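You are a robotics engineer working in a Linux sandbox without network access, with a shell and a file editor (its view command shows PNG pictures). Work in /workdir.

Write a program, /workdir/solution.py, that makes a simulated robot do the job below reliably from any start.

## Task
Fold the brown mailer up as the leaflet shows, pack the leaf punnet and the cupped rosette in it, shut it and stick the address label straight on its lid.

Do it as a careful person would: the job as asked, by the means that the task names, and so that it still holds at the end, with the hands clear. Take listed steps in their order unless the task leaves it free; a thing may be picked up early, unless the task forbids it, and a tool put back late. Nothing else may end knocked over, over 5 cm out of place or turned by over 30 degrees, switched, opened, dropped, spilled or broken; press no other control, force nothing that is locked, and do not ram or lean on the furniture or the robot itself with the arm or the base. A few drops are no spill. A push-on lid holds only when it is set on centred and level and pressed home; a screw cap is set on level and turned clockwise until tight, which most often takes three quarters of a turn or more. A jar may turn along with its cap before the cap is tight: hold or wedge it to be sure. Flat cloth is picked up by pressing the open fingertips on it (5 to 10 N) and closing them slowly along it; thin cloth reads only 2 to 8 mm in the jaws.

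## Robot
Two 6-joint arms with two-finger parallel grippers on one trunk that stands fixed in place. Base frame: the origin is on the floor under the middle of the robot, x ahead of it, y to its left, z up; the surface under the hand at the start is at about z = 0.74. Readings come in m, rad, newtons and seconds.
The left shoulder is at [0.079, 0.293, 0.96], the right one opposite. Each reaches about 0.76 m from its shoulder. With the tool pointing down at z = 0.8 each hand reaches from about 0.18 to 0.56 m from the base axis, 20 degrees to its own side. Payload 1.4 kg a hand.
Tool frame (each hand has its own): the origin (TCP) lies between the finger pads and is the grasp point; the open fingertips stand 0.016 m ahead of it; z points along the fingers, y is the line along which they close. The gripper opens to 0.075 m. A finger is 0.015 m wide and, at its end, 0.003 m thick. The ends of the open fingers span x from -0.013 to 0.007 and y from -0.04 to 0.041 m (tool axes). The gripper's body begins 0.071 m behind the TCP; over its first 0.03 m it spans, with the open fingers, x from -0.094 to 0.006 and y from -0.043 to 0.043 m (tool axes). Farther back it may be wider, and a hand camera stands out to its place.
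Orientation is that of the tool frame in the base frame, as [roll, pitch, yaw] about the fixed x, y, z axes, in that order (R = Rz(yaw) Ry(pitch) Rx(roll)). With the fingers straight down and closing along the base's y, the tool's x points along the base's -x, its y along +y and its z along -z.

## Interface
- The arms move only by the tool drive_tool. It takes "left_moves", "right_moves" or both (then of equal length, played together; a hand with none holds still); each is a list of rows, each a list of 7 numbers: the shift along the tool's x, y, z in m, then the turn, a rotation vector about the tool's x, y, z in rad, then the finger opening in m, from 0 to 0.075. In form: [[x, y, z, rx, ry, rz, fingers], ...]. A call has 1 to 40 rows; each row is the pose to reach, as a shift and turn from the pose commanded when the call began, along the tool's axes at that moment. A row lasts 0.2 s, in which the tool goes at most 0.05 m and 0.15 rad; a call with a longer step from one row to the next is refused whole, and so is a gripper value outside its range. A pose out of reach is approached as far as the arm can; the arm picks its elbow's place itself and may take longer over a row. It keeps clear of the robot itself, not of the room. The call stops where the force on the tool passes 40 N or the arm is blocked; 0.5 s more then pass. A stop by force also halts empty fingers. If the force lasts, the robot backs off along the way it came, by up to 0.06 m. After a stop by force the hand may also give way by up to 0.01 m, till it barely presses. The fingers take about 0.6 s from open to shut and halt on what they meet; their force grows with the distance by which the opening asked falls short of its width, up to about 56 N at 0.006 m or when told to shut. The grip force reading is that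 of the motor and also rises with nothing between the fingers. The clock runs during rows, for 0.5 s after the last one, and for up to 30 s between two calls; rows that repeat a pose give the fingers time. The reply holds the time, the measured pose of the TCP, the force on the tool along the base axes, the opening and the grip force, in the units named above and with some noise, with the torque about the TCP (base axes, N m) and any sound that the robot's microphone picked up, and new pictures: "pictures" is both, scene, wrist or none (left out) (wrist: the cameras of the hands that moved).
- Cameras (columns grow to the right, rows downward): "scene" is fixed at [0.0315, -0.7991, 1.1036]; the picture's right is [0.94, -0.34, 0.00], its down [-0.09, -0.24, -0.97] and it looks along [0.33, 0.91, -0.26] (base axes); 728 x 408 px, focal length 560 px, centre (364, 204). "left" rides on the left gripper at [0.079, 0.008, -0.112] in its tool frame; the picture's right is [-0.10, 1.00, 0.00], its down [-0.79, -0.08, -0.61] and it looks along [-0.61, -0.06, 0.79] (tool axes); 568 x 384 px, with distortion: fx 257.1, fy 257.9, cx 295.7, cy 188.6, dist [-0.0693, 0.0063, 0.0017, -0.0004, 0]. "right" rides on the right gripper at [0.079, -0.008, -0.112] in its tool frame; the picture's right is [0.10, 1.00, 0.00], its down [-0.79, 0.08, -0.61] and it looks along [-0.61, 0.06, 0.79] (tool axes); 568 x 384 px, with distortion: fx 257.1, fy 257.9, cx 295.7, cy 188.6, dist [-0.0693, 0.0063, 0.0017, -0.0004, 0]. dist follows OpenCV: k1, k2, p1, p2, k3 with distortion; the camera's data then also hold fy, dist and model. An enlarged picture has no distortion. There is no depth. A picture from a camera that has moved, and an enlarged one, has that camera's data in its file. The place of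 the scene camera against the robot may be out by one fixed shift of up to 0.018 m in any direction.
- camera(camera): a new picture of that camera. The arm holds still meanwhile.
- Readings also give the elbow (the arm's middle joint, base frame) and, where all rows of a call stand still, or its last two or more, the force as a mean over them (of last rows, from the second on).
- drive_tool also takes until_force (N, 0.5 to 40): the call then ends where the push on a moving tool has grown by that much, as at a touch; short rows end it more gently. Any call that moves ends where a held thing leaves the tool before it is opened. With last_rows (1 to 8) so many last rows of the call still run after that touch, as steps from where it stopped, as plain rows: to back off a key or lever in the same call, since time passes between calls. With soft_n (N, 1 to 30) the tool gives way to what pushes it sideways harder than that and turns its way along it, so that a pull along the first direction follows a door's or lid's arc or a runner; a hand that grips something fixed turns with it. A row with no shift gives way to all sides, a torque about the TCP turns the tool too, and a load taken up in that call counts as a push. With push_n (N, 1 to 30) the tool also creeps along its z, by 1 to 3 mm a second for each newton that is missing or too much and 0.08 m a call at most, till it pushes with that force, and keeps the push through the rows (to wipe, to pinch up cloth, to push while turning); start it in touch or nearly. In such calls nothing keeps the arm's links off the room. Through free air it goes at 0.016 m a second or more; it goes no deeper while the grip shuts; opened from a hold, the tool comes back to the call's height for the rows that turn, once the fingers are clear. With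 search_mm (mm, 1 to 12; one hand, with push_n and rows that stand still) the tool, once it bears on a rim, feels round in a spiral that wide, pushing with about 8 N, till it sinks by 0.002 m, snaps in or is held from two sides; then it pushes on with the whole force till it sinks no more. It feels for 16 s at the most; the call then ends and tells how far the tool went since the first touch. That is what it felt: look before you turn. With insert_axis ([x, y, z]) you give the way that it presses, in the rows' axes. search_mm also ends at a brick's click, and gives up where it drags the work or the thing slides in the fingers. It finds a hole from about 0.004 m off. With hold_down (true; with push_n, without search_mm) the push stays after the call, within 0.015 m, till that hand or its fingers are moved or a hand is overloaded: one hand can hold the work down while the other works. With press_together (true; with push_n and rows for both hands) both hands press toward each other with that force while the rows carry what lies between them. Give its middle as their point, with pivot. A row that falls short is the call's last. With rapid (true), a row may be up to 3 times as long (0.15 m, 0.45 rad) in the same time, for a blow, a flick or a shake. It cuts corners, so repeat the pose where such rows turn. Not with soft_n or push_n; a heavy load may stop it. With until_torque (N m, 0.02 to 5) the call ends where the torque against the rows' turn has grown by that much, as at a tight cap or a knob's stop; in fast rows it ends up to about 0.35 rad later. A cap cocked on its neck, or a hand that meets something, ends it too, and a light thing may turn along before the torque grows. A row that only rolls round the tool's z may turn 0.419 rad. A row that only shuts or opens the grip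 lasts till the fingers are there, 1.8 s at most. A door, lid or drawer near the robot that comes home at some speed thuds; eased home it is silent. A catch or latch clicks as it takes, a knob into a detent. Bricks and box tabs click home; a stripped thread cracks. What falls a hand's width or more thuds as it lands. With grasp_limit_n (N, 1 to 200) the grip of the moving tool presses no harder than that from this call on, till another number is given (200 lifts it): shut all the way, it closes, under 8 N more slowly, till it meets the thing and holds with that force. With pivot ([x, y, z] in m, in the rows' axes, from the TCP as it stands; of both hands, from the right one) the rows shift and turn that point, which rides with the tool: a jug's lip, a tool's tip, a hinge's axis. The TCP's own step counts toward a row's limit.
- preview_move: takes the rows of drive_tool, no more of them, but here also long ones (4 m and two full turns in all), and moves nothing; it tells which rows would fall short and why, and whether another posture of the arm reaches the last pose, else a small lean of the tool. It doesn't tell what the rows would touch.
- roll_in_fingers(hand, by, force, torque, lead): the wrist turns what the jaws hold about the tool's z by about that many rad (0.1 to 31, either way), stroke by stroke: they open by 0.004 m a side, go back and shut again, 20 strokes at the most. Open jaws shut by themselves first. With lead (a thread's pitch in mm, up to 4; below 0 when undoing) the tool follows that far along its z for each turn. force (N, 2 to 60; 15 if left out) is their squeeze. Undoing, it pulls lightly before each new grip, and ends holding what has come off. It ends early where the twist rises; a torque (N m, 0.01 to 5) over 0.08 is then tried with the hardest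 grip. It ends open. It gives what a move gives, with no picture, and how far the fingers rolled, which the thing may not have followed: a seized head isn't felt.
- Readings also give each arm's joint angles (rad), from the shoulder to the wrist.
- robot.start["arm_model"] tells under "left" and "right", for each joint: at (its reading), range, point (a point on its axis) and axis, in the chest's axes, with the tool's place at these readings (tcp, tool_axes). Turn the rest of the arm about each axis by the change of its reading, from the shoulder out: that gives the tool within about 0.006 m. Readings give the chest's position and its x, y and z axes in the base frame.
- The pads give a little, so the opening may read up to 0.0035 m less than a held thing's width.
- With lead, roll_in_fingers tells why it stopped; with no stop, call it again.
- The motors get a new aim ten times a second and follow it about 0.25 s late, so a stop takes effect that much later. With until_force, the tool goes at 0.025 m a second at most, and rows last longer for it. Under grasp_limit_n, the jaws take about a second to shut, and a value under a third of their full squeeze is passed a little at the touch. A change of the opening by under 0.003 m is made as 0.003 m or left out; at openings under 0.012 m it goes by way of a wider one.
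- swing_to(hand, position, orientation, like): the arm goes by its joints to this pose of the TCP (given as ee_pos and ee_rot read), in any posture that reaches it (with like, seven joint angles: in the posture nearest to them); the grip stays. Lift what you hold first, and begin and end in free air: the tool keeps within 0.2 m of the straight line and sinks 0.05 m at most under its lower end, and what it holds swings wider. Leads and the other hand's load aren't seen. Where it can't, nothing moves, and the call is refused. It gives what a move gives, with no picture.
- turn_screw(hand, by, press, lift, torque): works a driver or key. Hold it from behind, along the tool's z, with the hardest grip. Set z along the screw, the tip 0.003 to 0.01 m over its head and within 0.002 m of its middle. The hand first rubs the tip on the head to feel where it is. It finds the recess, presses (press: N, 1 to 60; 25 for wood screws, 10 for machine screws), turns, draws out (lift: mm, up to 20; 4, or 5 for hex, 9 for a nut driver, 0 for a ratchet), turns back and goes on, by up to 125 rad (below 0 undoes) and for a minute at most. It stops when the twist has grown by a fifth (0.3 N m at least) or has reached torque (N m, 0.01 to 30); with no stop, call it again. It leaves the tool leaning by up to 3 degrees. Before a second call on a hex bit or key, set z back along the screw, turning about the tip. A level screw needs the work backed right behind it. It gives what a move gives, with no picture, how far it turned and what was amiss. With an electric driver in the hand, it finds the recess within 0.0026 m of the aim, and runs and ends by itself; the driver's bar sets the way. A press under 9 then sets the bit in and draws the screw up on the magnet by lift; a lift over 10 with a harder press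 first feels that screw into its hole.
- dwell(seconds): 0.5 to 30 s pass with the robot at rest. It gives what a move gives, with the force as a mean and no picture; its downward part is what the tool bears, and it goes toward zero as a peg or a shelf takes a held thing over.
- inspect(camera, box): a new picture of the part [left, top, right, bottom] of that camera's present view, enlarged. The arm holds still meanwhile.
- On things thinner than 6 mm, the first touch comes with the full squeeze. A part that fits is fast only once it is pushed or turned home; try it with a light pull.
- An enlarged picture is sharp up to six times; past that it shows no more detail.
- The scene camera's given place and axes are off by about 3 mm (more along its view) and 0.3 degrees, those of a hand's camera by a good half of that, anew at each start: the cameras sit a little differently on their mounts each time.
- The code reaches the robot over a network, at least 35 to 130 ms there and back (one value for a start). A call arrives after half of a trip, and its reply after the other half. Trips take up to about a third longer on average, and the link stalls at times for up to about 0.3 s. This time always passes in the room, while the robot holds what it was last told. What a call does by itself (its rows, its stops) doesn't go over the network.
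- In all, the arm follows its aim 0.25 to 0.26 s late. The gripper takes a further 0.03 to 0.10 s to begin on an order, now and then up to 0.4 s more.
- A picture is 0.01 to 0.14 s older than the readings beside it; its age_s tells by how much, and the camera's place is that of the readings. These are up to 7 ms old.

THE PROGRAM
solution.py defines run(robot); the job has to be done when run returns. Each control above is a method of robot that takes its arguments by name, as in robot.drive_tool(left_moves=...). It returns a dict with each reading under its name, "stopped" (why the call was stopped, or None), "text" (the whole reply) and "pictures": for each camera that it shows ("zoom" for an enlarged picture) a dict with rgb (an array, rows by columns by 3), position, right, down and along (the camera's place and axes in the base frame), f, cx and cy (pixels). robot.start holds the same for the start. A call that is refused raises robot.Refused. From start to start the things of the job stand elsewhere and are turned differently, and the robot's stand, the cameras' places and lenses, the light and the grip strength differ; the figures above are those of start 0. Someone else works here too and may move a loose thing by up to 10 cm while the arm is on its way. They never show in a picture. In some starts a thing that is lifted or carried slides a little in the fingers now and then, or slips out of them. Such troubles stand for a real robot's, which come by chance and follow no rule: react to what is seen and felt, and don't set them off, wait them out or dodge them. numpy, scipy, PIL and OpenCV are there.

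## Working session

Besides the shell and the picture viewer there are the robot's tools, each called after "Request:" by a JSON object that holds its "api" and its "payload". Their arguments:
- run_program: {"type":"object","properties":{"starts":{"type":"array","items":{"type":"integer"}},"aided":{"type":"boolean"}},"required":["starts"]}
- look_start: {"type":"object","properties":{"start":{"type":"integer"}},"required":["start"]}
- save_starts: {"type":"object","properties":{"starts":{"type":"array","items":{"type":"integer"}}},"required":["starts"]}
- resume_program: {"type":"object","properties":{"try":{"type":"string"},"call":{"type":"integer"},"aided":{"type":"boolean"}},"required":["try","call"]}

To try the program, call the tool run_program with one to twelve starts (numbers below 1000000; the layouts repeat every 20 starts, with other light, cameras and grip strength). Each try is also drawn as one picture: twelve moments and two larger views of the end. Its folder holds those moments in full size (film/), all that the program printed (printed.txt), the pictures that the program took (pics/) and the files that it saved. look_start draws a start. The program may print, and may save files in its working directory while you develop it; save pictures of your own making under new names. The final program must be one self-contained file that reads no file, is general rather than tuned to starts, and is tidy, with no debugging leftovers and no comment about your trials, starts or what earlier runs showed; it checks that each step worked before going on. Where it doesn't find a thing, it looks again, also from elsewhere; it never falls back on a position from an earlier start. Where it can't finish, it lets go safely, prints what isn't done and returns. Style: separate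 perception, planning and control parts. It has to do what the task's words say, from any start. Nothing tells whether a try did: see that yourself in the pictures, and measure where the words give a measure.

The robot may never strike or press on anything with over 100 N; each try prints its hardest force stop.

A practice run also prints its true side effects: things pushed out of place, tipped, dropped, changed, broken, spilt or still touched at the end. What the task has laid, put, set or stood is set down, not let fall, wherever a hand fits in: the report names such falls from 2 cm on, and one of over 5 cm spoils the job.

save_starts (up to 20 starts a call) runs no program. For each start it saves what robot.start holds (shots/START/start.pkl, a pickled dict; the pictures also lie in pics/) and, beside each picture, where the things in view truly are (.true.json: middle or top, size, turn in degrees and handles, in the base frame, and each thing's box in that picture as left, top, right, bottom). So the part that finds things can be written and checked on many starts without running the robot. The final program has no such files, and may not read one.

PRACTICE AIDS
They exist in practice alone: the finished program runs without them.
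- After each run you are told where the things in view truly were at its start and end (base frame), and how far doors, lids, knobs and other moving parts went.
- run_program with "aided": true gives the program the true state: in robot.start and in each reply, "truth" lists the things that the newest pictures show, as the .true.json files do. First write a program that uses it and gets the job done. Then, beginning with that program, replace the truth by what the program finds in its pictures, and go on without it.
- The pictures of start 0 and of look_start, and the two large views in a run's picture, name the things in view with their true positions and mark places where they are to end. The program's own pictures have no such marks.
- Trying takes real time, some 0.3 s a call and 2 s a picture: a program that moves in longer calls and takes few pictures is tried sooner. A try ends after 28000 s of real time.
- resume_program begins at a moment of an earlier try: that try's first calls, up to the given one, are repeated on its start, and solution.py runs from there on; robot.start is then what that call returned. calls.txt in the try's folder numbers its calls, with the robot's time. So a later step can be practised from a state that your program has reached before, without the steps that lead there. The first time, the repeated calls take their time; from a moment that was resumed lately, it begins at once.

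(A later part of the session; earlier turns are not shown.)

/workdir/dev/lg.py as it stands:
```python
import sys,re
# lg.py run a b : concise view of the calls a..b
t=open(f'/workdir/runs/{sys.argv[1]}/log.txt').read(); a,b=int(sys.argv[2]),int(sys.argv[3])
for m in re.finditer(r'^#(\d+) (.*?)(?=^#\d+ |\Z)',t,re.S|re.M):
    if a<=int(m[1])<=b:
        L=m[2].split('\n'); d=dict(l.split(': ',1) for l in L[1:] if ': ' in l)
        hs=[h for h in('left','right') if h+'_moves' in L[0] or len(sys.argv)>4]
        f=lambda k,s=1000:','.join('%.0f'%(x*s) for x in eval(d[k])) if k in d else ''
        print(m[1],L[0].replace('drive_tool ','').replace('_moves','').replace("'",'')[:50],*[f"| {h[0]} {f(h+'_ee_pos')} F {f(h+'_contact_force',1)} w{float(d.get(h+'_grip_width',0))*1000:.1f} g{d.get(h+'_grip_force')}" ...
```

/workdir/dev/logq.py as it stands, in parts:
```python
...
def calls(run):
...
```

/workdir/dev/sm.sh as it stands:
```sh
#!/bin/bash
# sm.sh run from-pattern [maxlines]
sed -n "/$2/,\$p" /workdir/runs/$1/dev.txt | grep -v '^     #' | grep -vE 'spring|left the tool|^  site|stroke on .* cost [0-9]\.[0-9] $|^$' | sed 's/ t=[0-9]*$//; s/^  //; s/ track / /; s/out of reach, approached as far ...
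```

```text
truly, at the end (base frame, m): brown mailer middle [0.389, -0.016, 0.741], turned -74.0 degrees; leaf punnet middle [0.402, -0.044, 0.751], turned 16.0 degrees; cupped rosette middle [0.385, 0.019, 0.754], turned 40.0 degrees; address label middle [0.396, -0.044, 0.804], turned -75.0 degrees; label feeder middle [0.382, -0.416, 0.777], turned -80.0 degrees; small brown potting board middle [0.432, 0.263, 0.746], turned -26.0 degrees; brown mailer right wall top middle [0.412, -0.093, 0.805], turned to 84.9 degrees (shut 90.0, open 0.0); brown mailer right front ear middle [0.385, -0.101, 0.772], turned to 89.5 degrees (shut 90.0, open 0.0); brown mailer right outer wall middle [0.413, -0.096, 0.773], turned to 89.6 degrees (shut 90.0, open 0.0); brown mailer right inner wall middle [0.411, -0.09, 0.774], turned to 94.4 degrees (shut 90.0, open 0.0); brown mailer left wall top middle [0.367, 0.061, 0.805], turned to 87.5 degrees (shut 90.0, open 0.0); brown mailer right lid wing middle [0.411, -0.084, 0.779], turned to 91.1 degrees (shut 90.0, open 0.0); brown mailer left outer wall middle [0.366, 0.064, 0.773], turned to 89.6 degrees (shut 90.0, open 0.0); brown mailer left back ear middle [0.393, 0.068, 0.771], turned to 89.4 degrees (shut 90.0, open 0.0); brown mailer left inner wall middle [0.368, 0.057, 0.774], turned to 91.8 degrees (shut 90.0, open 0.0); brown mailer left lid wing middle [0.371, 0.052, 0.779], turned to 92.8 degrees (shut 90.0, open 0.0)
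truly, parts that move: brown mailer left inner wall turns from 90 (shut) to 0 (open) degrees: -0 at the start, -0.1 to 110.5 on the way, 91.8 at the end; brown mailer left wall top turns from 90 (shut) to 0 (open) degrees: -0 at the start, -0.3 to 88.1 on the way, 87.5 at the end; brown mailer left outer wall turns from 90 (shut) to 0 (open) degrees: -0 at the start, -0 to 90.5 on the way, 89.6 at the end; brown mailer left front ear turns from 90 (shut) to 0 (open) degrees: -0 at the start, -1.5 to 160.1 on the way, 89.4 at the end; brown mailer left back ear turns from 90 (shut) to 0 (open) degrees: 0 at the start, -27.8 to 162.8 on the way, 89.4 at the end; brown mailer right outer wall turns from 90 (shut) to 0 (open) degrees: -0 at the start, -0.1 to 90.5 on the way, 89.6 at the end; brown mailer right wall top turns from 90 (shut) to 0 (open) degrees: -0 at the start, -0.4 to 98.3 on the way, 84.9 at the end; brown mailer right back ear turns from 90 (shut) to 0 (open) degrees: 0 at the start, -27.8 to 156.5 on the way, 89.4 at the end
done sticking the label on

start 58: the program ran to its end; ended at 923 s after 317 calls; force stops 0; side effects: none; picture: runs/117_start58/film.png
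truly, at the start (base frame, m): brown mailer middle [0.255, 0.098, 0.741], turned -87.0 degrees; leaf punnet middle [0.408, 0.406, 0.76], turned 63.0 degrees; brown mailer inside top [0.259, 0.098, 0.743], turned -87.0 degrees; cupped rosette middle [0.318, 0.451, 0.763], turned 63.0 degrees; address label middle [0.303, -0.256, 0.815], turned -101.0 degrees; brown mailer right outer wall middle [0.26, -0.017, 0.741], turned to -0.0 degrees (shut 90.0, open 0.0); brown mailer right wall top middle [0.262, -0.052, 0.741], turned to -0.0 degrees (shut 90.0, open 0.0); brown mailer right back ear middle [0.338, 0.0, 0.741], turned to 0.0 degrees (shut 90.0, open 0.0); brown mailer right inner wall middle [0.263, -0.086, 0.741], turned to -0.0 degrees (shut 90.0, open 0.0); brown mailer right front ear middle [0.181, -0.007, 0.741], turned to -0.0 degrees (shut 90.0, open 0.0); brown mailer left inner wall middle [0.247, 0.281, 0.741], turned to -0.0 degrees (shut 90.0, open 0.0); brown mailer back wall middle [0.336, 0.101, 0.741], turned to -0.0 degrees (shut 90.0, open 0.0); brown mailer left wall top middle [0.248, 0.248, 0.741], turned to -0.0 degrees (shut 90.0, open 0.0); brown mailer front wall middle [0.175, 0.094, 0.741], turned to 0.0 degrees (shut 90.0, open 0.0); brown mailer right lid wing middle [0.418, 0.01, 0.741], turned to 0.0 degrees (shut 90.0, open 0.0); brown mailer left outer wall middle [0.25, 0.213, 0.741], turned to -0.0 degrees (shut 90.0, open 0.0)
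truly, at the end (base frame, m): brown mailer middle [0.332, 0.068, 0.741], turned -93.0 degrees; leaf punnet middle [0.408, 0.406, 0.76], turned 63.0 degrees; brown mailer inside top [0.336, 0.068, 0.743], turned -93.0 degrees; cupped rosette middle [0.318, 0.451, 0.763], turned 63.0 degrees; address label middle [0.303, -0.256, 0.815], turned -101.0 degrees; label feeder middle [0.349, -0.265, 0.777], turned -101.0 degrees; small brown potting board middle [0.363, 0.429, 0.746], turned 63.0 degrees; brown mailer left lid wing middle [0.404, 0.16, 0.85], turned to 1.1 degrees (shut 90.0, open 0.0); brown mailer left inner wall middle [0.341, 0.252, 0.742], turned to -0.0 degrees (shut 90.0, open 0.0); brown mailer left wall top middle [0.339, 0.218, 0.742], turned to -0.0 degrees (shut 90.0, open 0.0); brown mailer left back ear middle [0.395, 0.166, 0.77], turned to -11.4 degrees (shut 90.0, open 0.0); brown mailer tuck flap middle [0.412, 0.064, 0.924], turned to 0.0 degrees (shut 90.0, open 0.0); brown mailer left front ear middle [0.269, 0.173, 0.765], turned to 0.6 degrees (shut 90.0, open 0.0); brown mailer left outer wall middle [0.337, 0.183, 0.742], turned to 0.0 degrees (shut 90.0, open 0.0); brown mailer lid middle [0.4, 0.065, 0.85], turned to 0.3 degrees (shut 90.0, open 0.0); brown mailer right inner wall middle [0.322, -0.115, 0.742], turned to 0.1 degrees (shut 90.0, open 0.0)
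truly, parts that move: brown mailer right outer wall turns from 90 (shut) to 0 (open) degrees: -0 at the start, -0 to 4.6 on the way, 0 at the end; brown mailer right wall top turns from 90 (shut) to 0 (open) degrees: -0 at the start, -0.2 to -0 on the way, -0.2 at the end; brown mailer right back ear turns from 90 (shut) to 0 (open) degrees: 0 at the start, -25.6 to 0.4 on the way, -11.4 at the end; brown mailer right inner wall turns from 90 (shut) to 0 (open) degrees: -0 at the start, -0 to 0.3 on the way, 0.1 at the end; brown mailer right front ear turns from 90 (shut) to 0 (open) degrees: -0 at the start, -7.1 to -0 on the way, -1.3 at the end; brown mailer left inner wall turns from 90 (shut) to 0 (open) degrees: -0 at the start, -0 to -0 on the way, -0 at the end; brown mailer back wall turns from 90 (shut) to 0 (open) degrees: -0 at the start, -0 to 147.1 on the way, 79.9 at the end; brown mailer left wall top turns from 90 (shut) to 0 (open) degrees: -0 at the start, -0 to -0 on the way, -0 at the end
the right back ear fold: the front wall is not between the fingers; looking again
the right back ear fold: the front wall is not between the fingers; looking again
the right back ear fold: the front wall is not between the fingers; looking again
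the right back ear fold: the front wall is not between the fingers; looking again
the right back ear fold: the front wall is not between the fingers; looking again
the right back ear fold: the front wall is not between the fingers; looking again
FAILED in folding the sides Trouble('the right back ear fold did not work')
```

```bash
cd /workdir/dev; ./sm.sh 117_start58 'fold_sides' 40 200; python3 - <<'EOF'
import re
L=open('/workdir/runs/117_start58/calls.txt').read().splitlines()
print(len(L)); print(L[200][:300])
EOF
```

```text
#218 fold_sides 
#221 set_ear right back
#221 bring left (390 80 -95)
#222 left stroke on base cost 21.5 {'plinth': 3, 'command': 13}
TROUBLE the front wall is not between the fingers
#235 l2 s=0.48 F=50 B=85 lbe=-11 rbe=-11 (334 82 0 -86.7) | -0.4 0.8 0.1 0.1°    
#239 set_ear right back
#239 bring left (378 80 -95)
TROUBLE the front wall is not between the fingers
#251 l2 s=0.49 F=50 B=83 lbe=-11 rbe=-11 (332 81 0 -89.3) | -0.4 1.2 0.3 -0.0°    
#255 set_ear right back
#255 bring left (403 60 -100)
TROUBLE the front wall is not between the fingers
#266 l2 s=0.51 F=50 B=82 lbe=-11 rbe=-11 (331 79 0 -91.4) | -0.3 0.9 -0.5 -0.1°    
#270 set_ear right back
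#270 bring left (403 60 -100)
TROUBLE the front wall is not between the fingers
#281 l2 s=0.52 F=50 B=81 lbe=-11 rbe=-11 (329 74 -0 -91.9) | -0.7 1.3 0.1 -0.2°    
#285 set_ear right back
#285 bring left (390 60 -100)
TROUBLE the front wall is not between the fingers
#296 l2 s=0.51 F=50 B=80 lbe=-11 rbe=-11 (328 70 0 -92.5) | -0.4 1.4 0.0 -0.1°    
#300 set_ear right back
#300 bring left (403 60 -100)
TROUBLE the front wall is not between the fingers
#313 l2 s=0.51 F=50 B=80 lbe=-11 rbe?-11 (328 67 0 -93.0) | -0.2 0.6 -0.6 -0.1°    
TROUBLE the right back ear fold did not work
#317 end real 1575
317
201 519.1 s inspect
```

```bash
cd /workdir; cat src/f_ctl.py
```

```text
# ======================================================================
# Control
# ======================================================================

OPEN = 0.075
STIFFNESS = np.array([80.0, 80.0, 80.0, 10.0, 10.0, 10.0])
FRICTION = np.array([0.38, 0.18, 0.39, 0.78, 0.78, 0.75]) * DEG
FRICTION_PER_TORQUE = np.array([0.0, 0.14, 0.12, 0.0, 0.0, 0.0]) * DEG
HABIT_SPREAD = np.r_[np.full(6, 0.25), np.full(6, 0.03), 0.07]


class Arm:
    """What is known of one arm, and the commands that make up for its friction."""

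    def __init__(self, hand, reply):
        self.hand = hand
        self.calibration = Calibration(hand)
        self.commanded = read_pose(reply, hand)
        self.joints = inverse(hand, self.commanded)
        self.aim = self.joints.copy()
        self.sense = np.zeros(6)
        self.bias = np.zeros(6)
        self.push = np.zeros(3)
        self.habits, self.habit_slopes, self.lessons = np.zeros(13), np.zeros((6, 13)), []
        self.opening = self.width = reply[hand + "_grip_width"]
        self.goal = self.tool()

    def tool(self):
        """The true pose of the TCP."""
        return self.calibration.tool(self.joints, self.sense, self.load(self.joints, self.push))

    def load(self, q, push):
        """The torque that bends each joint."""
        return gravity_torque(self.hand, q) - push_torque(self.hand, q, push)

    def lead(self, q, push):
        """How far the commands must lie beyond the joints for a push."""
        return push_torque(self.hand, q, push) * (1 / STIFFNESS + self.calibration.sag)

    def tip(self):
        return apply(self.tool(), TIP)

    def balls(self):
        return arm_balls(self.hand, inverse(self.hand, self.tool()), self.width)

    def recalibrate(self, calibration):
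        self.calibration = calibration
        self.goal = calibration.tool(self.aim, 0)

    def lag(self):
        """How far the fingertips have stayed from where they were sent."""
        return self.tip() - apply(self.goal, TIP)

    def margin(self, T):
        """How far the joints' readings would be from their limits at a pose."""
        q = self.calibration.joints(T)
        return joint_margin(q - self.calibration.error(q, 0))

    def command_for(self, T, push):
        """The pose to command next so that the TCP truly goes to T and the fingertips push with that force."""
        q0 = self.calibration.joints(T)
        if joint_margin(q0) < -0.15:
            raise Trouble(f"the {self.hand} arm cannot reach that pose")
        aim = q0 - self.calibration.error(q0, 0)
        self.sense = np.clip(self.sense + (aim - self.aim) / 0.0015, -1, 1)
        self.aim, self.goal, self.push = aim, T, np.asarray(push, float)
        friction = FRICTION + FRICTION_PER_TORQUE * np.abs(self.load(q0, self.push))
        droop = gravity_torque(self.hand, q0) / STIFFNESS
        self.habit_slopes = np.c_[np.diag(self.sense * friction), np.diag(-droop), -droop] * HABIT_SPREAD
        q = aim + self.sense * (friction + self.calibration.values[6:12]) + self.habit_slopes @ self.habits + self.bias
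        q += self.lead(q0, self.push)
        return forward(self.hand, np.clip(q, JOINT_LOW + 0.004, JOINT_HIGH - 0.004))

    def shortfall(self):
        """By how much each joint's reading falls short of its aim."""
        return self.aim + self.sense * self.calibration.values[6:12] - self.joints

    def learn(self):
        """At rest in free air: refit how much more friction and droop this arm has than is usual."""
        needed = self.shortfall() + self.habit_slopes @ self.habits + self.bias
        if np.abs(self.shortfall()).max() < 2.5 * DEG:
            self.lessons.append(np.c_[self.habit_slopes, needed] / (0.25 * DEG))
            rows = np.vstack(self.lessons)
            self.habits = np.linalg.solve(rows[:, :-1].T @ rows[:, :-1] + np.eye(13), rows[:, :-1].T @ rows[:, -1])

    def trim(self, gain=1.0, limit=np.inf):
        """Lean the commands on by what the joints fell short."""
        short = self.shortfall()
        short[np.abs(short) < 0.0012] = 0
        back = (short * self.sense < 0) | (np.abs(self.sense) < 1)
        self.sense = np.where(back & (short != 0), np.sign(short), self.sense)
        self.bias = np.clip(self.bias + gain * np.where(back, 0, short), -limit, limit)

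    def start_afresh(self):
        """Take the measured pose as the commanded one, as the robot does after a stop."""
        self.commanded, self.aim = forward(self.hand, self.joints), self.joints.copy()
        self.sense, self.bias, self.push = np.zeros(6), np.zeros(6), np.zeros(3)
        self.goal = self.tool()

    def update(self, reply):
        self.joints = inverse(self.hand, read_pose(reply, self.hand))
        self.width = reply[self.hand + "_grip_width"]
        self.force = np.array(reply[self.hand + "_contact_force"])


class Rig:
    """Moves the hands along true poses and takes pictures with true camera poses."""

    def __init__(self, robot):
        self.robot = robot
        self.arms = {h: Arm(h, robot.start) for h in HANDS}
        self.reply = robot.start
        self.lenses = {name: Picture(data) for name, data in robot.start["pictures"].items()}
        self.mounts = {hand: inv(read_pose(robot.start, hand)) @ self.lenses[hand].pose for hand in HANDS}
        self.clicks = 0

    def __getitem__(self, hand):
        return self.arms[hand]

    def play(self, tracks, openings=None, pushes=None, carrying=False, **options):
        """Run one true pose a row for each hand in `tracks`; shorter tracks wait at their end."""
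        count = max(len(track) for track in tracks.values())
        commands = {}
        for hand, track in tracks.items():
            arm = self.arms[hand]
            widths = (openings or {}).get(hand, arm.opening)
            widths = list(np.atleast_1d(widths))
            forces = list(np.atleast_2d((pushes or {}).get(hand, arm.push)))
            rows = zip(*((list(items) + [items[-1]] * count)[:count] for items in (track, forces, widths)))
            commands[hand] = [(arm.command_for(T, F), float(np.clip(w, 0, OPEN))) for T, F, w in rows]
        return self._drive(commands, carrying, options)

    def _drive(self, commands, carrying, options):
        while any(commands.values()):
            commands, moves = self._within_row_limits(commands), {}
            for hand, rows in commands.items():
                arm = self.arms[hand]
                back = inv(arm.commanded)
                moves[hand + "_moves"] = [[*map(float, untwist(back @ T)), w] for T, w in rows[:40]]
                arm.commanded, arm.opening = rows[:40][-1]
            self._take(self.robot.drive_tool(**moves, **options))
            text, done = self.reply["text"], 40
            let_go = re.search(r"stopped in row (\d+).*left the tool", text)
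            if let_go and not carrying:
                count = len(next(iter(commands.values())))
                done = min(int(let_go[1]), count - 1)
                for hand, arm in self.arms.items():
                    commands.setdefault(hand, [(arm.commanded, arm.opening)] * count)
                    arm.commanded = read_pose(self.reply, hand)
            elif self.reply["stopped"] or "short" in text:
                for hand in HANDS:
                    if self.reply["stopped"]:
                        self.arms[hand].start_afresh()
                    elif hand + " hand out of reach" in text:
                        self._anchor(hand)
                return False
            commands = {hand: rows[done:] for hand, rows in commands.items()}
        return True

    def _anchor(self, hand):
        """After a row fell short the commanded pose is unknown: make it the measured one."""
        self.arms[hand].start_afresh()
        with contextlib.suppress(self.robot.Refused):
            self._take(self.robot.swing_to(hand=hand, position=self.reply[hand + "_ee_pos"], orientation=self.reply[hand + "_ee_rot"]))

    def _within_row_limits(self, commands):
        last = {h: self.arms[h].commanded for h in commands}
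        split = {h: [] for h in commands}
        for rows in zip(*commands.values()):
            steps = [untwist(inv(last[h]) @ T) for h, (T, _) in zip(commands, rows)]
            parts = int(max(max(np.linalg.norm(s[:3]) / 0.047, np.linalg.norm(s[3:]) / 0.14) for s in steps)) + 1
            for h, (T, width) in zip(commands, rows):
                split[h] += [(blend(last[h], T, k / parts, np.zeros(3)), width) for k in range(1, parts + 1)]
                last[h] = T
        return split

    def _take(self, reply):
        self.reply = reply
        self.clicks += "heard: click" in reply["text"]
        for arm in self.arms.values():
            arm.update(reply)

    def line(self, hand, poses, speed):
        """Rows that take the fingertips straight through the given poses, at `speed` in m/s."""
        rows, last = [], self.arms[hand].goal
        for T in poses:
            way = np.linalg.norm(apply(T, TIP) - apply(last, TIP))
            turn = np.linalg.norm(to_rotvec(last[:3, :3].T @ T[:3, :3]))
            count = int(max(way / (0.2 * speed), turn / min(0.11, 1.2 * speed))) + 1
            rows += [blend(last, T, k / count) for k in range(1, count + 1)]
            last = T
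        return rows

    def swing(self, hand, poses):
        """Rows that go through the given poses evenly in the joints, with a halt at each corner."""
        rows, last = [], inverse(hand, self.arms[hand].goal)
        for T in poses:
            q = inverse(hand, T)
            count = int(np.abs(q - last).max() / 0.08) + 1
            rows += rows[-1:] + [forward(hand, last + (q - last) * k / count) for k in range(1, count + 1)]
            last = q
        return rows

    def eased(self, hand, rows):
        """The same rows with a gentle end."""
        before = rows[-2] if len(rows) > 1 else self.arms[hand].goal
        return rows[:-1] + [blend(before, rows[-1], t) for t in (0.6, 0.9, 1.0, 1.0)]

    def settle(self, hand, tolerance=0.0008, tries=4, limit=0.03):
        """Trim the commands till the fingertips are where they were sent."""
        arm = self.arms[hand]
        for _ in range(tries):
            if np.linalg.norm(arm.lag()) < tolerance:
                return True
            arm.trim(limit=limit)
            self.play({hand: [arm.goal] * 2})
        return np.linalg.norm(arm.lag()) < tolerance

    def grip(self, hand, opening, rows=4, **options):
        return self.play({hand: [self.arms[hand].goal] * rows}, {hand: opening}, **options)

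    def dwell(self, seconds):
        self._take(self.robot.dwell(seconds=seconds))

    def look(self, camera, box=None):
        """A new picture, enlarged if a box is given, with the true pose of its camera."""
        if box is None:
            picture = Picture(self.robot.camera(camera=camera)["pictures"][camera])
        else:
            picture = Picture(self.robot.inspect(camera=camera, box=[int(b) for b in box])["pictures"]["zoom"])
        picture.hand = camera if camera in HANDS else None
        if picture.hand:
            arm = self.arms[camera]
            picture.joints, picture.sense, picture.load = arm.joints, arm.sense, arm.load(arm.joints, arm.push)
            picture.mount = inv(forward(camera, arm.joints)) @ picture.pose
        picture.pose = self.camera(camera).pose
        picture.hide(self.body())
        return picture

    def body(self):
        """The balls that hide things from the cameras."""
        return np.vstack([ARM_FEET, *(np.vstack([arm.balls(), moved_balls(arm.tool(), RAIL_BALLS)])
                                      for arm in self.arms.values())])

    def camera(self, name):
        """A camera's lens, at the pose that it now has."""
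        camera = copy.copy(self.lenses[name])
        if name in HANDS:
            camera.pose = self.arms[name].tool() @ self.arms[name].calibration.mount_error @ self.mounts[name]
        return camera
```

```bash
cd /workdir; ls -l --time-style=full-iso runs/117_start49/film.png runs/117_start58/film.png; cp solution.py /tmp/solution_dev117.py; printf 'def run(robot):\n    robot.dwell(seconds=0.5)\n' > solution.py; cd dev; python3 lg.py 117_start58 222 234 | cut -c1-200; ./sm.sh 117_start40 'fold_sides' 45 170
```

```text
-rw-r--r-- 1 agent agent 1497722 1970-01-01 00:00:00.000000000 +0000 runs/117_start49/film.png
-rw-r--r-- 1 agent agent 1587569 1970-01-01 00:00:00.000000000 +0000 runs/117_start58/film.png
222 {right: 27} | r 343,-386,1036 F 0,-1,-1 w65.9 g0.0
223 {left: 27} | l 249,156,831 F 1,-0,2 w56.3 g0.2
224 {left: 2} | l 247,154,831 F 1,0,-1 w56.3 g0.0
225 {left: 2} | l 248,154,832 F 2,2,-2 w56.3 g0.1
226 {left: 17} | l 262,128,793 F 1,1,4 w7.0 g7.9
227 inspect {camera: left, box: 4}
228 {left: 5} | l 262,128,793 F -0,-0,5 w7.0 g8.2
229 {left: 5} | l 262,128,793 F 0,0,4 w7.0 g8.3
230 {left: 4, grasp_limit_n: 200} | l 254,132,784 F -0,0,1 w26.9 g0.1
231 {left: 10} | l 243,191,833 F -0,-1,-2 w26.9 g0.1
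232 {left: 30} | l 336,386,1032 F -0,-0,-1 w26.9 g0.0
233 {left: 21} | l 260,75,973 F 1,0,1 w26.9 g0.1
234 inspect {camera: left, box: 4}
#210 fold_sides 
#213 set_ear left back
#213 bring right (403 -40 -80)
#228 l2 s=0.49 F=89 B=83 lbe?-13 rbe=-14 (391 -58 0 -80.0) | -1.0 0.5 -0.6 0.2°    
#249 l2 s=0.53 F=90 B=84 lbe=95 rbe=-14 (391 -59 -0 -80.2) | -0.8 0.4 -0.6 0.3°    
#249 set_ear left front
#269 l2 s=0.50 F=90 B=84 lfe=96 lbe=95 rbe=-14 (391 -59 0 -80.3) | -0.7 1.2 -0.3 0.2°    
#269 roll left
flat w8.6 moved 0.5 calls 1
flat w8.6 moved -1.8 calls 1
flat w8.6 moved -0.7 calls 1
#328 l3 s=0.51 F=92 B=79 lo?52 lt=35 li=72 lfe=90 lbe=95 rbe=-12 (382 -59 0 -80.7) | -0.5 0.7 -1.0 0.4° F-3  
#328 roll left
flat w8.2 moved -0.7 calls 1
flat w8.2 moved -0.1 calls 1
flat w8.2 moved -0.3 calls 1
#377 l4 s=0.51 F=92 B=79 lo?50 lt=35 li=72 lfe=90 lbe=90 rbe=-12 (382 -58 0 -80.6) | -1.2 1.0 -1.5 0.6°   
#377 roll left
flat w8.2 moved 0.0 calls 1
flat w8.2 moved 0.1 calls 1
flat w8.2 moved -0.3 calls 1
#426 l4 s=0.51 F=92 B=79 lo?50 lt=35 li=73 lfe=90 lbe=90 rbe=-12 (382 -58 0 -80.3) | -1.6 1.0 -1.5 0.4°   
#426 roll left
flat w8.2 moved 0.1 calls 1
flat w8.2 moved 0.5 calls 1
flat w8.2 moved -0.1 calls 1
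#475 l4 s=0.51 F=92 B=80 lo?50 lt=35 li=73 lfe=90 lbe=91 rbe=-12 (382 -57 0 -80.6) | -1.4 1.0 -1.5 0.5°   
#475 roll left
flat w8.2 moved 0.0 calls 1
flat w8.2 moved 0.5 calls 1
flat w8.2 moved -0.4 calls 1
#522 l3 s=0.52 F=92 B=80 lo?44 lt=35 li=73 lfe=90 lbe=95 rbe=-12 (381 -57 -0 -80.6) | -1.3 1.2 -1.4 0.6°   
#522 roll left
flat w8.2 moved -0.5 calls 1
flat w8.2 moved 0.5 calls 1
flat w8.2 moved -0.2 calls 1
#571 l4 s=0.51 F=92 B=80 lo?52 lt=35 li=73 lfe=90 lbe=95 rbe=-12 (381 -57 0 -80.3) | -1.1 1.1 -1.4 0.3°   
TROUBLE the left wall did not work
#571 end real 3476
```

Request:
{"api": "resume_program", "payload": {"try": "117_start58", "call": 1}}

```text
start 58: the program ran to its end; ended at 4 s after 1 calls; force stops 0; side effects: none; picture: runs/118_start58/film.png
truly, at the start (base frame, m): brown mailer middle [0.255, 0.098, 0.741], turned -87.0 degrees; leaf punnet middle [0.408, 0.406, 0.76], turned 63.0 degrees; brown mailer inside top [0.259, 0.098, 0.743], turned -87.0 degrees; cupped rosette middle [0.318, 0.451, 0.763], turned 63.0 degrees; address label middle [0.303, -0.256, 0.815], turned -101.0 degrees; brown mailer right outer wall middle [0.26, -0.017, 0.741], turned to -0.0 degrees (shut 90.0, open 0.0); brown mailer right wall top middle [0.262, -0.052, 0.741], turned to -0.0 degrees (shut 90.0, open 0.0); brown mailer right back ear middle [0.338, 0.0, 0.741], turned to 0.0 degrees (shut 90.0, open 0.0); brown mailer right inner wall middle [0.263, -0.086, 0.741], turned to -0.0 degrees (shut 90.0, open 0.0); brown mailer right front ear middle [0.181, -0.007, 0.741], turned to -0.0 degrees (shut 90.0, open 0.0); brown mailer left inner wall middle [0.247, 0.281, 0.741], turned to -0.0 degrees (shut 90.0, open 0.0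); brown mailer back wall middle [0.336, 0.101, 0.741], turned to -0.0 degrees (shut 90.0, open 0.0); brown mailer left wall top middle [0.248, 0.248, 0.741], turned to -0.0 degrees (shut 90.0, open 0.0); brown mailer front wall middle [0.175, 0.094, 0.741], turned to 0.0 degrees (shut 90.0, open 0.0); brown mailer right lid wing middle [0.418, 0.01, 0.741], turned to 0.0 degrees (shut 90.0, open 0.0); brown mailer left outer wall middle [0.25, 0.213, 0.741], turned to -0.0 degrees (shut 90.0, open 0.0)
truly, at the end (base frame, m): brown mailer middle [0.255, 0.098, 0.741], turned -87.0 degrees; leaf punnet middle [0.408, 0.406, 0.76], turned 63.0 degrees; brown mailer inside top [0.259, 0.098, 0.743], turned -87.0 degrees; cupped rosette middle [0.318, 0.451, 0.763], turned 63.0 degrees; address label middle [0.303, -0.256, 0.815], turned -101.0 degrees; brown mailer right outer wall middle [0.26, -0.017, 0.741], turned to -0.0 degrees (shut 90.0, open 0.0); brown mailer right wall top middle [0.262, -0.052, 0.741], turned to -0.0 degrees (shut 90.0, open 0.0); brown mailer right back ear middle [0.338, 0.0, 0.741], turned to 0.0 degrees (shut 90.0, open 0.0); brown mailer right inner wall middle [0.263, -0.086, 0.741], turned to -0.0 degrees (shut 90.0, open 0.0); brown mailer right front ear middle [0.181, -0.007, 0.741], turned to -0.0 degrees (shut 90.0, open 0.0); brown mailer back wall middle [0.336, 0.101, 0.741], turned to -0.0 degrees (shut 90.0, open 0.0); brown mailer front wall middle [0.175, 0.094, 0.741], turned to 0.0 degrees (shut 90.0, open 0.0); brown mailer right lid wing middle [0.418, 0.01, 0.741], turned to 0.0 degrees (shut 90.0, open 0.0); small brown potting board middle [0.363, 0.429, 0.746], turned 63.0 degrees; brown mailer lid middle [0.414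, 0.105, 0.741], turned to -0.0 degrees (shut 90.0, open 0.0); brown mailer left inner wall middle [0.247, 0.281, 0.741], turned to -0.0 degrees (shut 90.0, open 0.0)
truly, parts that move: brown mailer right outer wall turns from 90 (shut) to 0 (open) degrees: -0 at the start, -0 to -0 on the way, -0 at the end; brown mailer right wall top turns from 90 (shut) to 0 (open) degrees: -0 at the start, -0 to -0 on the way, -0 at the end; brown mailer right back ear turns from 90 (shut) to 0 (open) degrees: 0 at the start, 0 to 0 on the way, 0 at the end; brown mailer right inner wall turns from 90 (shut) to 0 (open) degrees: -0 at the start, -0 to -0 on the way, -0 at the end; brown mailer right front ear turns from 90 (shut) to 0 (open) degrees: -0 at the start, -0 to -0 on the way, -0 at the end; brown mailer left inner wall turns from 90 (shut) to 0 (open) degrees: -0 at the start, -0 to -0 on the way, -0 at the end; brown mailer back wall turns from 90 (shut) to 0 (open) degrees: -0 at the start, -0 to -0 on the way, -0 at the end; brown mailer left wall top turns from 90 (shut) to 0 (open) degrees: -0 at the start, -0 to -0 on the way, -0 at the end
```

```bash
cd /workdir; cp /tmp/solution_dev117.py solution.py; grep -n "def hold(" -A8 src_old19/m_job.py; grep -n "self.hold(stroke, \"front\"" -A5 src_old19/m_job.py; cat src/g_folds.py | sed -n 1,250p
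```

```text
101:    def hold(self, stroke, panel, **options):
102-        self.release_all()
103-        self.hands.make_way(stroke)
104-        self.hands.follow(stroke, grasp_limit_n=50, **options)
105-        self.holds[stroke.hand] = panel
106-
107-    def site_for(self, plan, usual):
108-        return choose_site(self.mailer, plan, usual, {hand: self.hands.judge(hand, NO_ARM) for hand in HANDS})
109-
146:        self.hold(stroke, "front")
147-        self.rig.grip(hand, 0, rows=5)
148-        self.scene.mailer = self.mailer.placed(shift(self.rig[hand].lag() * [1, 1, 0]) @ self.mailer.pose)
149-        if not self.pinches(hand):
150-            raise Trouble("the front wall is not between the fingers")
151-


# ======================================================================
# Planning: the folds. Each is a list of keys for the hand on the given side of the mailer.
# ======================================================================

SETTING_TIME, EAR_LEAST = 12, 85
WALLS = ("back", "front")


class Spring:
    """How far to fold a crease so that it stays at some angle: it keeps a share of what is beyond its elastic range."""

    ELASTIC, FARTHEST = 9, 160

    def __init__(self):
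        self.shares, self.folds = [0.67], {}

    def top_for(self, name, rest):
        top, rested = self.folds.get(name, (self.ELASTIC, 0))
        return min(top + (rest - rested) / np.median(self.shares), self.FARTHEST)

    def note(self, name, top, rest):
        if 0.5 < rest / (top - self.ELASTIC) < 0.85:
            self.folds[name] = top, rest
            self.shares.append(rest / (top - self.ELASTIC))


def grasp_ways(mailer, panel, into, spread):
    """Orientations with the pads on a panel's faces, pointing about along `into` in the flat blank's axes."""
    tilt = rot_z(-yaw_of(mailer.pose)) @ mailer.poses()[panel][:3, :3]
    z = unit(into)
    ways = tilt @ rot_z(np.arange(-spread, spread + 1, 6) * DEG) @ np.column_stack([np.cross(Z, z), Z, z])
    return np.concatenate([ways, ways @ rot_z(np.pi)])


ASTRIDE = (rot_x(np.arange(-24, 49, 3) * DEG)[:, None] @ rot_y(np.array([-6, 0, 6]) * DEG)
           @ rot_z(np.pi / 2) @ DOWN).reshape(-1, 3, 3)


BOTH_TIPS = (rot_z(np.arange(0, 360, 15) * DEG)[:, None] @ rot_y(np.arange(-45, 46, 9) * DEG) @ DOWN).reshape(-1, 3, 3)


def edge_way(side, trace, lean, bow):
    """The pads stand along the heading `trace` and lean across it; given for the right hand."""
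    R = rot_z(trace * DEG) @ rot_x(lean * DEG) @ DOWN @ rot_y(-bow * DEG)
    return np.diag([SIDE[side], 1, 1]) @ R @ np.diag([1, SIDE[side], 1])


def hold_down(mailer, panel, u, v, opening):
    """Press a panel on the table with both fingertips."""
    def key(w, push=0, **options):
        return Key(mailer, panel, (u, v, w), (0, 0, -push), opening, BOTH_TIPS, **options)

    return [key(55), key(1.5, rows=10, rigid=True), key(1.5, 24, rows=4, rigid=True), key(1.5, 24, rigid=True)]


def scoop_back(mailer, side):
    """Raise the back of the flat blank: a pad pushes on the edge of the wing, lifts it by friction and slips under."""
    s = SIDE[side]
    inward = heading(252 * DEG) * [s, 1, 1]

    def key(angle, way, pinch, lift, deep, rows, above=0, stop=True, **options):
        return Key(mailer.folded(back=angle), side + " wing", [92 * s, 194.5, above - 1.2] + deep * inward,
                   pinch * inward + lift * Z, 75, edge_way(side, *way), (-5.2, -s * 37.5, 0), rows, stop, **options)

    first = (182, 10, 0)
    keys = [key(0, first, 0, 0, -8, 1, 25), key(0, first, 0, 0, -8, 4, 5, settle=True), key(0, first, 0, -2, -8, 4),
            key(0, first, 6, -1, 0, 6, stop=False), key(0, first, 6, -1, 0, 2), key(8, first, 6, 1, 0, 7),
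            key(8, (180, 12, 30), 6, 1, 0, 8), key(8, (148, 22, 30), 5, 1, 0, 8), key(16, (148, 22, 30), 3.5, 1.5, 0, 4),
            key(30, (148, 22, 30), 3, 1.5, 3, 6), key(50, (155, 22, 30), 2, 1, 10, 7),
            key(70, (160, 22, 30), 0.5, 1.2, 20, 8, wait=SETTING_TIME), key(50, (155, 22, 30), 0, 0, 10, 6, stop=False),
            key(24, (150, 22, 30), 0, 0, 0, 6, stop=False)]
    away = key(24, (150, 22, 30), 0, 0, -10, 6, 35)
    away.point[0] += s * 70 * MM
    return keys + [away]


def rocked(mailer):
    """The blank with its raised back pressed flat, so that its front stands off the table."""
    angle = min(mailer.angles["back"] - 3 * DEG, 28 * DEG)
    return Mailer(mailer.pose @ PANELS["back"].fold(-angle), mailer.angles | {"back": angle})


def rock(mailer, side):
    """Rock the blank: one fingertip presses just behind the back crease, and the base comes up against the other."""
    s, blank, behind = SIDE[side], rocked(mailer), 14
    angle = blank.angles["back"]
    ahead = np.sqrt(77.5 ** 2 - (behind * np.sin(angle)) ** 2) - behind * np.cos(angle)
    way = edge_way(side, 180, np.arctan2(ahead * np.sin(angle), behind + ahead * np.cos(angle)) / DEG, 42)

    def key(w, push=0, **options):
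        return Key(blank, "back", (45 * s, 49 + behind, w), (0, 0, -push), 75, way, (4, -s * 38.7, 0), **options)

    return [key(47), key(1.5, rows=10), key(1.5, 24, rows=4), key(1.5, 24)]


def sweep_front(mailer, side):
    """Fold the front wall of the rocked blank by its edge."""
    s, blank, start = SIDE[side], rocked(mailer), mailer.angles["front"] / DEG

    def key(angle, pinch, lift, opening, rows, point=(45, -112.9, -1.5), way=(180, -12, 20), up=22, **options):
        return Key(blank.folded(front=angle), "front", np.multiply(point, (s, 1, 1)), (0, pinch, lift), opening,
                   edge_way(side, *way), (0, s * opening / 2, -up), rows, **options)

    top = partial(key, 100, 0, 3.5, 24, way=(180, -5, 25), up=18)
    return [key(start, 0, 0, 50, 1, (45, -140, 23)), key(start, 0, 0, 50, 5, (45, -124, -8), settle=True),
            key(start, 3, 1, 50, 5), key(start, 3, 2, 50, 2, stop=True), key(max(start, 30), 2.5, 3.5, 50, 6, stop=True),
            key(70, 0, 3.5, 36, 6), top(5), top(1, stop=True), key(70, 0, 1, 36, 5), key(30, 0, 0, 50, 6),
            key(30, 0, 0, 50, 6, (55, -165, 19))]


def push_back(mailer, side, top):
    """Fold the raised back wall to `top` and hold it there.

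    At first the fingers' straight edge pushes on the lid's corner, as the wing would give way; then their tips move
    down to the wall itself.
    """
    s, start, lid = SIDE[side], mailer.degrees("back"), mailer.degrees("lid")
    ways = [rot_x(-lean * DEG) @ rot_y(s * bow * DEG) @ rot_z(np.pi / 2 + s * skew * DEG) @ DOWN
            for lean in range(-10, 31, 5) for bow in range(20, 41, 5) for skew in range(-20, 21, 10)]

    def corner(angle, u, v, deep, push=0, **options):
        bent = mailer.folded(back=angle, lid=max(lid, 9 * (push > 0)))
        return Key(bent, "lid", (s * u, v, 0), (-0.4 * s * push, -0.4 * push, push), 0, ways, (5, 0, -deep), **options)

    def behind(angle, u, v, w, push=0, **options):
        return Key(mailer.folded(back=angle), "back", (s * u, v, w), (0, 0, push), **options)

    if start < 70:
        deep = min(20, 2.3 * start)
        keys = [corner(start, 95, 220, -25), corner(start, 92, 214, deep, settle=True), corner(start, 79, 207, deep, stop=True),
                *(corner(angle, 79, 203, 26, 1.5, rows=5, stop=True) for angle in (35, 50, 65, 80) if start + 8 < angle <= top)]
    else:
        keys = [behind(start, 130, 166, -30), behind(start, 80, 166, -14)]
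    if top < 90:
        keys[-1].wait = SETTING_TIME
        return keys + [corner(28, 82, 207, 20), corner(28, 95, 220, 20), corner(28, 100, 220, -30)]
    stages = [(95, 76, 170, -4, 1.5), (112, 66, 135, -4, 2), (130, 55, 102, -3, 3)]
    return [*keys, *(behind(*stage, stop=True) for stage in stages), behind(top, 55, 98, -3, 4),
            behind(top, 55, 98, -3, 4, rows=2, wait=SETTING_TIME), *(behind(*stage[:4], stage[4] / 2) for stage in stages[::-1]),
            behind(84, 95, 160, -22), behind(84, 150, 160, -28)]


def take_front(mailer, side):
    """Pinch the front wall, which stands it upright."""
    s, angle = SIDE[side], min(mailer.angles["front"], np.pi / 2)
    v = -49 - (64 * np.cos(angle) + 33 / np.tan(angle)) / 2
    ways = grasp_ways(mailer.folded(front=90), "front", Y, 48)
    ways = ways[ways[:, 0, 2] * s < -0.45]
    taken = Mailer(mailer.pose @ shift([0, (v + 49) * MM, 0]), mailer.angles).folded(front=90)
    u, opening = (38, 36) if mailer.angles[side + " outer"] > 1 else (48, 56)
    return [Key(mailer, "base", (s * (u + 20), v, 83), opening=opening, ways=ways),
            Key(mailer, "base", (s * u, v, 33), opening=opening, ways=ways, rigid=True, rows=8),
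            Key(taken, "base", (s * u, -49, 33), ways=ways, rigid=True, rows=8, later_push=HOLD_FORCE)]


def back_is_free(mailer):
    """Whether no side stands yet, which would brace the back wall."""
    return all(mailer.degrees(side + " outer") < 78 for side in HANDS)


def fold_ear(mailer, side, wall, top):
    """Push an ear far round with one finger while the other backs its wall, so that it springs back square.

    A free wall tips over unless the ear is pushed near its end.
    """
    name, s, t = f"{side} {wall} ear", SIDE[side], 1 if wall == "back" else -1
    start = mailer.angles[name] / DEG
    ways = np.array([rot_z(s * t * skew * DEG) @ rot_y(s * by * DEG) @ rot_z((1 - s * t) * np.pi / 2) @ DOWN
                     for skew in range(-6, 31, 6) for by in range(6, 55, 3)])

    def key(angle, radius, height, opening, w=-2, push=0, **options):
        return Key(mailer.folded(**{name: angle}), name, (s * (80 + radius), t * (49 + height), w), (0, 0, push),
                   opening, ways, (0, -s * opening / 2, 0), **options)

    radii, openings = (30, 30, 30, 30, 28), (38, 38, 38, 35, 33)
    if wall == "back" and back_is_free(mailer):
        radii, openings = (37, 39, 38, 35, 31), (38, 38, 38, 39, 36)
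    sweep = [key(*stage, push=2) for stage in zip((0, 28, 50, 75, 100), radii, (14, 19, 24, 27, 29), openings) if stage[0] > start - 1]
    gap = 2 + 24 * np.sin(top * DEG)
    return [key(start, 62, 50, 38, -14), key(start, max(radii[0], 32), 14, 38, -12, settle=True), *sweep,
            key(125, 26, 29, 26, push=2, rows=3, stop=True), key(top, 24, 28, gap, push=2, rows=5),
            key(top, 24, 28, gap, push=2, rows=2, wait=SETTING_TIME), key(125, 26, 27, 26, push=1, rows=5),
            key(100, 28, 25, 34, -3), key(90, 30, 25, 38, -14), key(90, 30, 55, 38, -45)]


def side_key(mailer, side, angles, radius, v, w, push=0, drag=0, opening=0, **options):
    """A fingertip lies behind the inner wall; of open jaws it is the inner one."""
    s = SIDE[side]
    if opening:
        options |= {"ways": ASTRIDE, "tool": (0, s * opening / 2, 0)}
    folded = mailer.folded(**dict(zip(side_parts(side), angles)))
    return Key(folded, side + " inner", (s * (153.1 + radius), v, w), (s * drag, 0, push), opening, **options)


def stand_outer(mailer, side):
    """For a flap that is curled already: the lower finger stands its outer wall up before the upper one folds the rest."""
    s, start = SIDE[side], max(mailer.degrees(side + " outer"), 30)

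    def key(angles, tilt, opening, push=0, down=0, w=-2, **options):
        folded = mailer.folded(**dict(zip(side_parts(side), angles)))
        return Key(folded, side + " outer", (s * 131, -8, w), (-s * down, 0, push), opening, rot_y(s * tilt * DEG) @ ASTRIDE,
                   (0, -s * opening / 2, 0), **options)

    outside = key((start, 0, 0), 52, 54)
    outside.point += outside.mailer.poses()[side + " outer"][:3, :3].T @ mailer.pose[:3, :3] @ [s * 0.06, 0, 0.01]
    outside.mailer = mailer.folded(**{side + " outer": start})
    return [outside, key((start, 55, 55), 52, 54, w=-6, rows=8), key((max(start, 72), 50, 45), 50, 54, 3, rows=4),
            key((91, 45, 35), 45, 54, 4, rows=5, stop=True), key((91, 55, 40), 22, 50, 4, 1.5, rows=5),
            key((91, 65, 55), 0, 45, 3, 2, rows=5, stop=True)]


def roll_side(mailer, side):
    """Sweep the raised side flap up, roll it in over the ears and bring the jaws round it; or go on from where it is."""
    key, start = partial(side_key, mailer, side), [mailer.degrees(name) for name in side_parts(side)]
    closing = [key((91, 72, 55), 45, -6, -3, 2, 1, 60, stop=True), key((90, 75, 80), 45, -5, -3, 2, 0.5, 36, rows=5, stop=True),
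               key((90, 85, 88), 44, -5, -1.5, opening=18, rows=5, stop=True, later_push=20)]
    if sum(start) > 235:
        return [key(start, -20, -5, -14, opening=36), key(start, 40, -5, -14, opening=36), closing[-1]]
    if sum(start[1:]) > 25:
        return [*stand_outer(mailer, side), key((91, 72, 55), 45, -6, -3, 1, 2.5, 46, rows=4, stop=True), *closing[1:]]
    return [key((8, 0, 0), 78, -34, -11), key((8, 0, 0), 50, -34, -9, stop=True),
            key((35, 0, 0), 47, -20, -10, 1.5), key((60, 0, 0), 42, -12, -4, 1.5), key((91, 0, 0), 38, -8, -3, 2, stop=True),
            key((91, 20, 0), 38, -8, -3, 3, opening=1), key((91, 30, 0), 39, -8, -3, 3, opening=66, rows=12, stop=True),
            key((91, 55, 10), 42, -8, -3, 3, 1, 66), key((91, 70, 25), 45, -8, -3, 3, 1, 66, stop=True), *closing]


def ear_works(mailer, side):
    """The strokes for those ears of a side that are not in yet."""
    return [fold_ear(mailer, side, wall, 148) for wall in WALLS if mailer.degrees(f"{side} {wall} ear") < EAR_LEAST]


def roll_works(mailer, side):
    ears = [f"{side} {wall} ear" for wall in WALLS]
    return [roll_side(mailer.folded(**{ear: max(mailer.degrees(ear), 90) for ear in ears}), side)]


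def press_ridge(mailer, side, force):
    """Leave the side wall and press its ridge home."""
    s = SIDE[side]

    def key(v, w, opening, push=0, **options):
        return Key(mailer, "base", (s * 80, v, w), (0, 0, -push), opening, ASTRIDE, **options)

    return [key(-5, 20, 30), key(-12, 80, 30, rows=6), key(-12, 80, 0, rows=4), key(-10, 65, 0, rows=4),
            key(-10, 65, 0, force, rows=4), key(-10, 65, 0, force, rows=3, stop=True), key(-10, 66, 0, rows=2),
            key(-25, 100, 0)]
```

```bash
cd /workdir/dev; cat lg.py | head -30; for s in 41 46 50 51 58; do echo "== $s"; grep -B3 "front wall is not" ../runs/117_start$s/dev.txt | grep -E "^ +#[0-9]+ [-0-9]" | cut -c1-150; done
```

```text
import sys,re
# lg.py run a b : concise view of the calls a..b
t=open(f'/workdir/runs/{sys.argv[1]}/log.txt').read(); a,b=int(sys.argv[2]),int(sys.argv[3])
for m in re.finditer(r'^#(\d+) (.*?)(?=^#\d+ |\Z)',t,re.S|re.M):
    if a<=int(m[1])<=b:
        L=m[2].split('\n'); d=dict(l.split(': ',1) for l in L[1:] if ': ' in l)
        hs=[h for h in('left','right') if h+'_moves' in L[0] or len(sys.argv)>4]
        f=lambda k,s=1000:','.join('%.0f'%(x*s) for x in eval(d[k])) if k in d else ''
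        print(m[1],L[0].replace('drive_tool ','').replace('_moves','').replace("'",'')[:50],*[f"| {h[0]} {f(h+'_ee_pos')} F {f(h+'_contact_force',1)} w{float(d.get(h+'_grip_width',0))*1000:.1f} g{d.get(h+'_grip_force')}" for h in hs],*[l[:90] for l in L[1:] if re.search('heard|stopped|short',l)])
== 41
     #217 48,-69,44 / 48,-49,33 lag -8,11,11 w8 F=68 B=88 L=7 lbe?-14 rbe=-14 (328 -74 -0 -89.7) 
     #232 48,-64,43 / 48,-49,33 lag -8,12,10 w7 F=74 B=87 L=7 lbe?-14 rbe=-14 (323 -70 -0 -90.2) 
     #247 49,-67,44 / 48,-49,33 lag -7,12,11 w7 F=71 B=85 L=7 lbe?-14 rbe=-14 (325 -67 0 -88.9) 
     #323 48,-63,43 / 48,-49,33 lag -3,18,9 w7 F=75 B=86 L=5 lfe=96 lbe=95 rbe=-14 (392 -78 0 -82.3) 
== 46
     #234 47,-65,44 / 48,-49,33 lag -8,12,12 w7 F=73 B=86 L=7 lbe?-12 rbe=-13 rw=5 (351 -55 0 -83.8) 
     #251 46,-66,45 / 48,-49,33 lag -8,13,12 w7 F=71 B=85 L=7 lbe?-13 rbe=-13 rw=5 (351 -50 0 -83.3) 
     #266 46,-66,42 / 48,-49,33 lag -8,11,9 w8 F=71 B=84 L=7 lbe?-13 rbe=-13 rw=5 (348 -46 0 -84.3) 
== 50
     #222 48,-65,41 / 48,-49,33 lag -8,16,9 w8 F=72 B=85 lbe?-11 rbe=-11 (346 6 0 -81.1) 
     #408 -22,-75,32 / -38,-49,33 lag 1,1,-1 w0 F=90 B?89 lt=80 li=99 rbe=-11 (433 -2 -0 -82.8) 
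== 51
     #283 -49,-64,44 / -48,-49,33 lag 8,13,11 w7 F=72 B=88 L=5 lbe=-16 rbe?-15 (334 55 -0 -96.7) 
     #301 -49,-67,45 / -48,-49,33 lag 7,13,12 w8 F=69 B=86 L=5 lbe=-16 rbe?-17 (334 49 0 -97.1) 
     #318 -48,-66,46 / -48,-49,33 lag 9,14,12 w7 F=71 B=86 L=5 lbe=-16 rbe?-17 (330 41 0 -97.2) 
== 58
     #227 -47,-64,45 / -48,-49,33 lag 7,11,12 w7 F=73 B=86 lbe=-11 rbe?-11 (328 78 0 -83.4) 
     #243 -47,-63,45 / -48,-49,33 lag 6,10,11 w6 F=75 B=84 lbe=-11 rbe?-11 (325 78 0 -85.5) 
     #258 -48,-67,47 / -48,-49,33 lag 6,7,14 w7 F=71 B=82 lbe=-11 rbe?-11 (325 76 0 -88.4) 
     #273 -49,-68,46 / -48,-49,33 lag 9,10,13 w7 F=70 B=81 lbe=-11 rbe?-11 (327 72 0 -90.3) 
     #288 -48,-65,46 / -48,-49,33 lag 8,12,12 w6 F=73 B=81 lbe=-11 rbe?-11 (325 68 0 -90.6) 
     #303 -49,-65,45 / -48,-49,33 lag 8,12,12 w6 F=74 B=80 lbe=-11 rbe?-11 (324 65 0 -90.8) 
```

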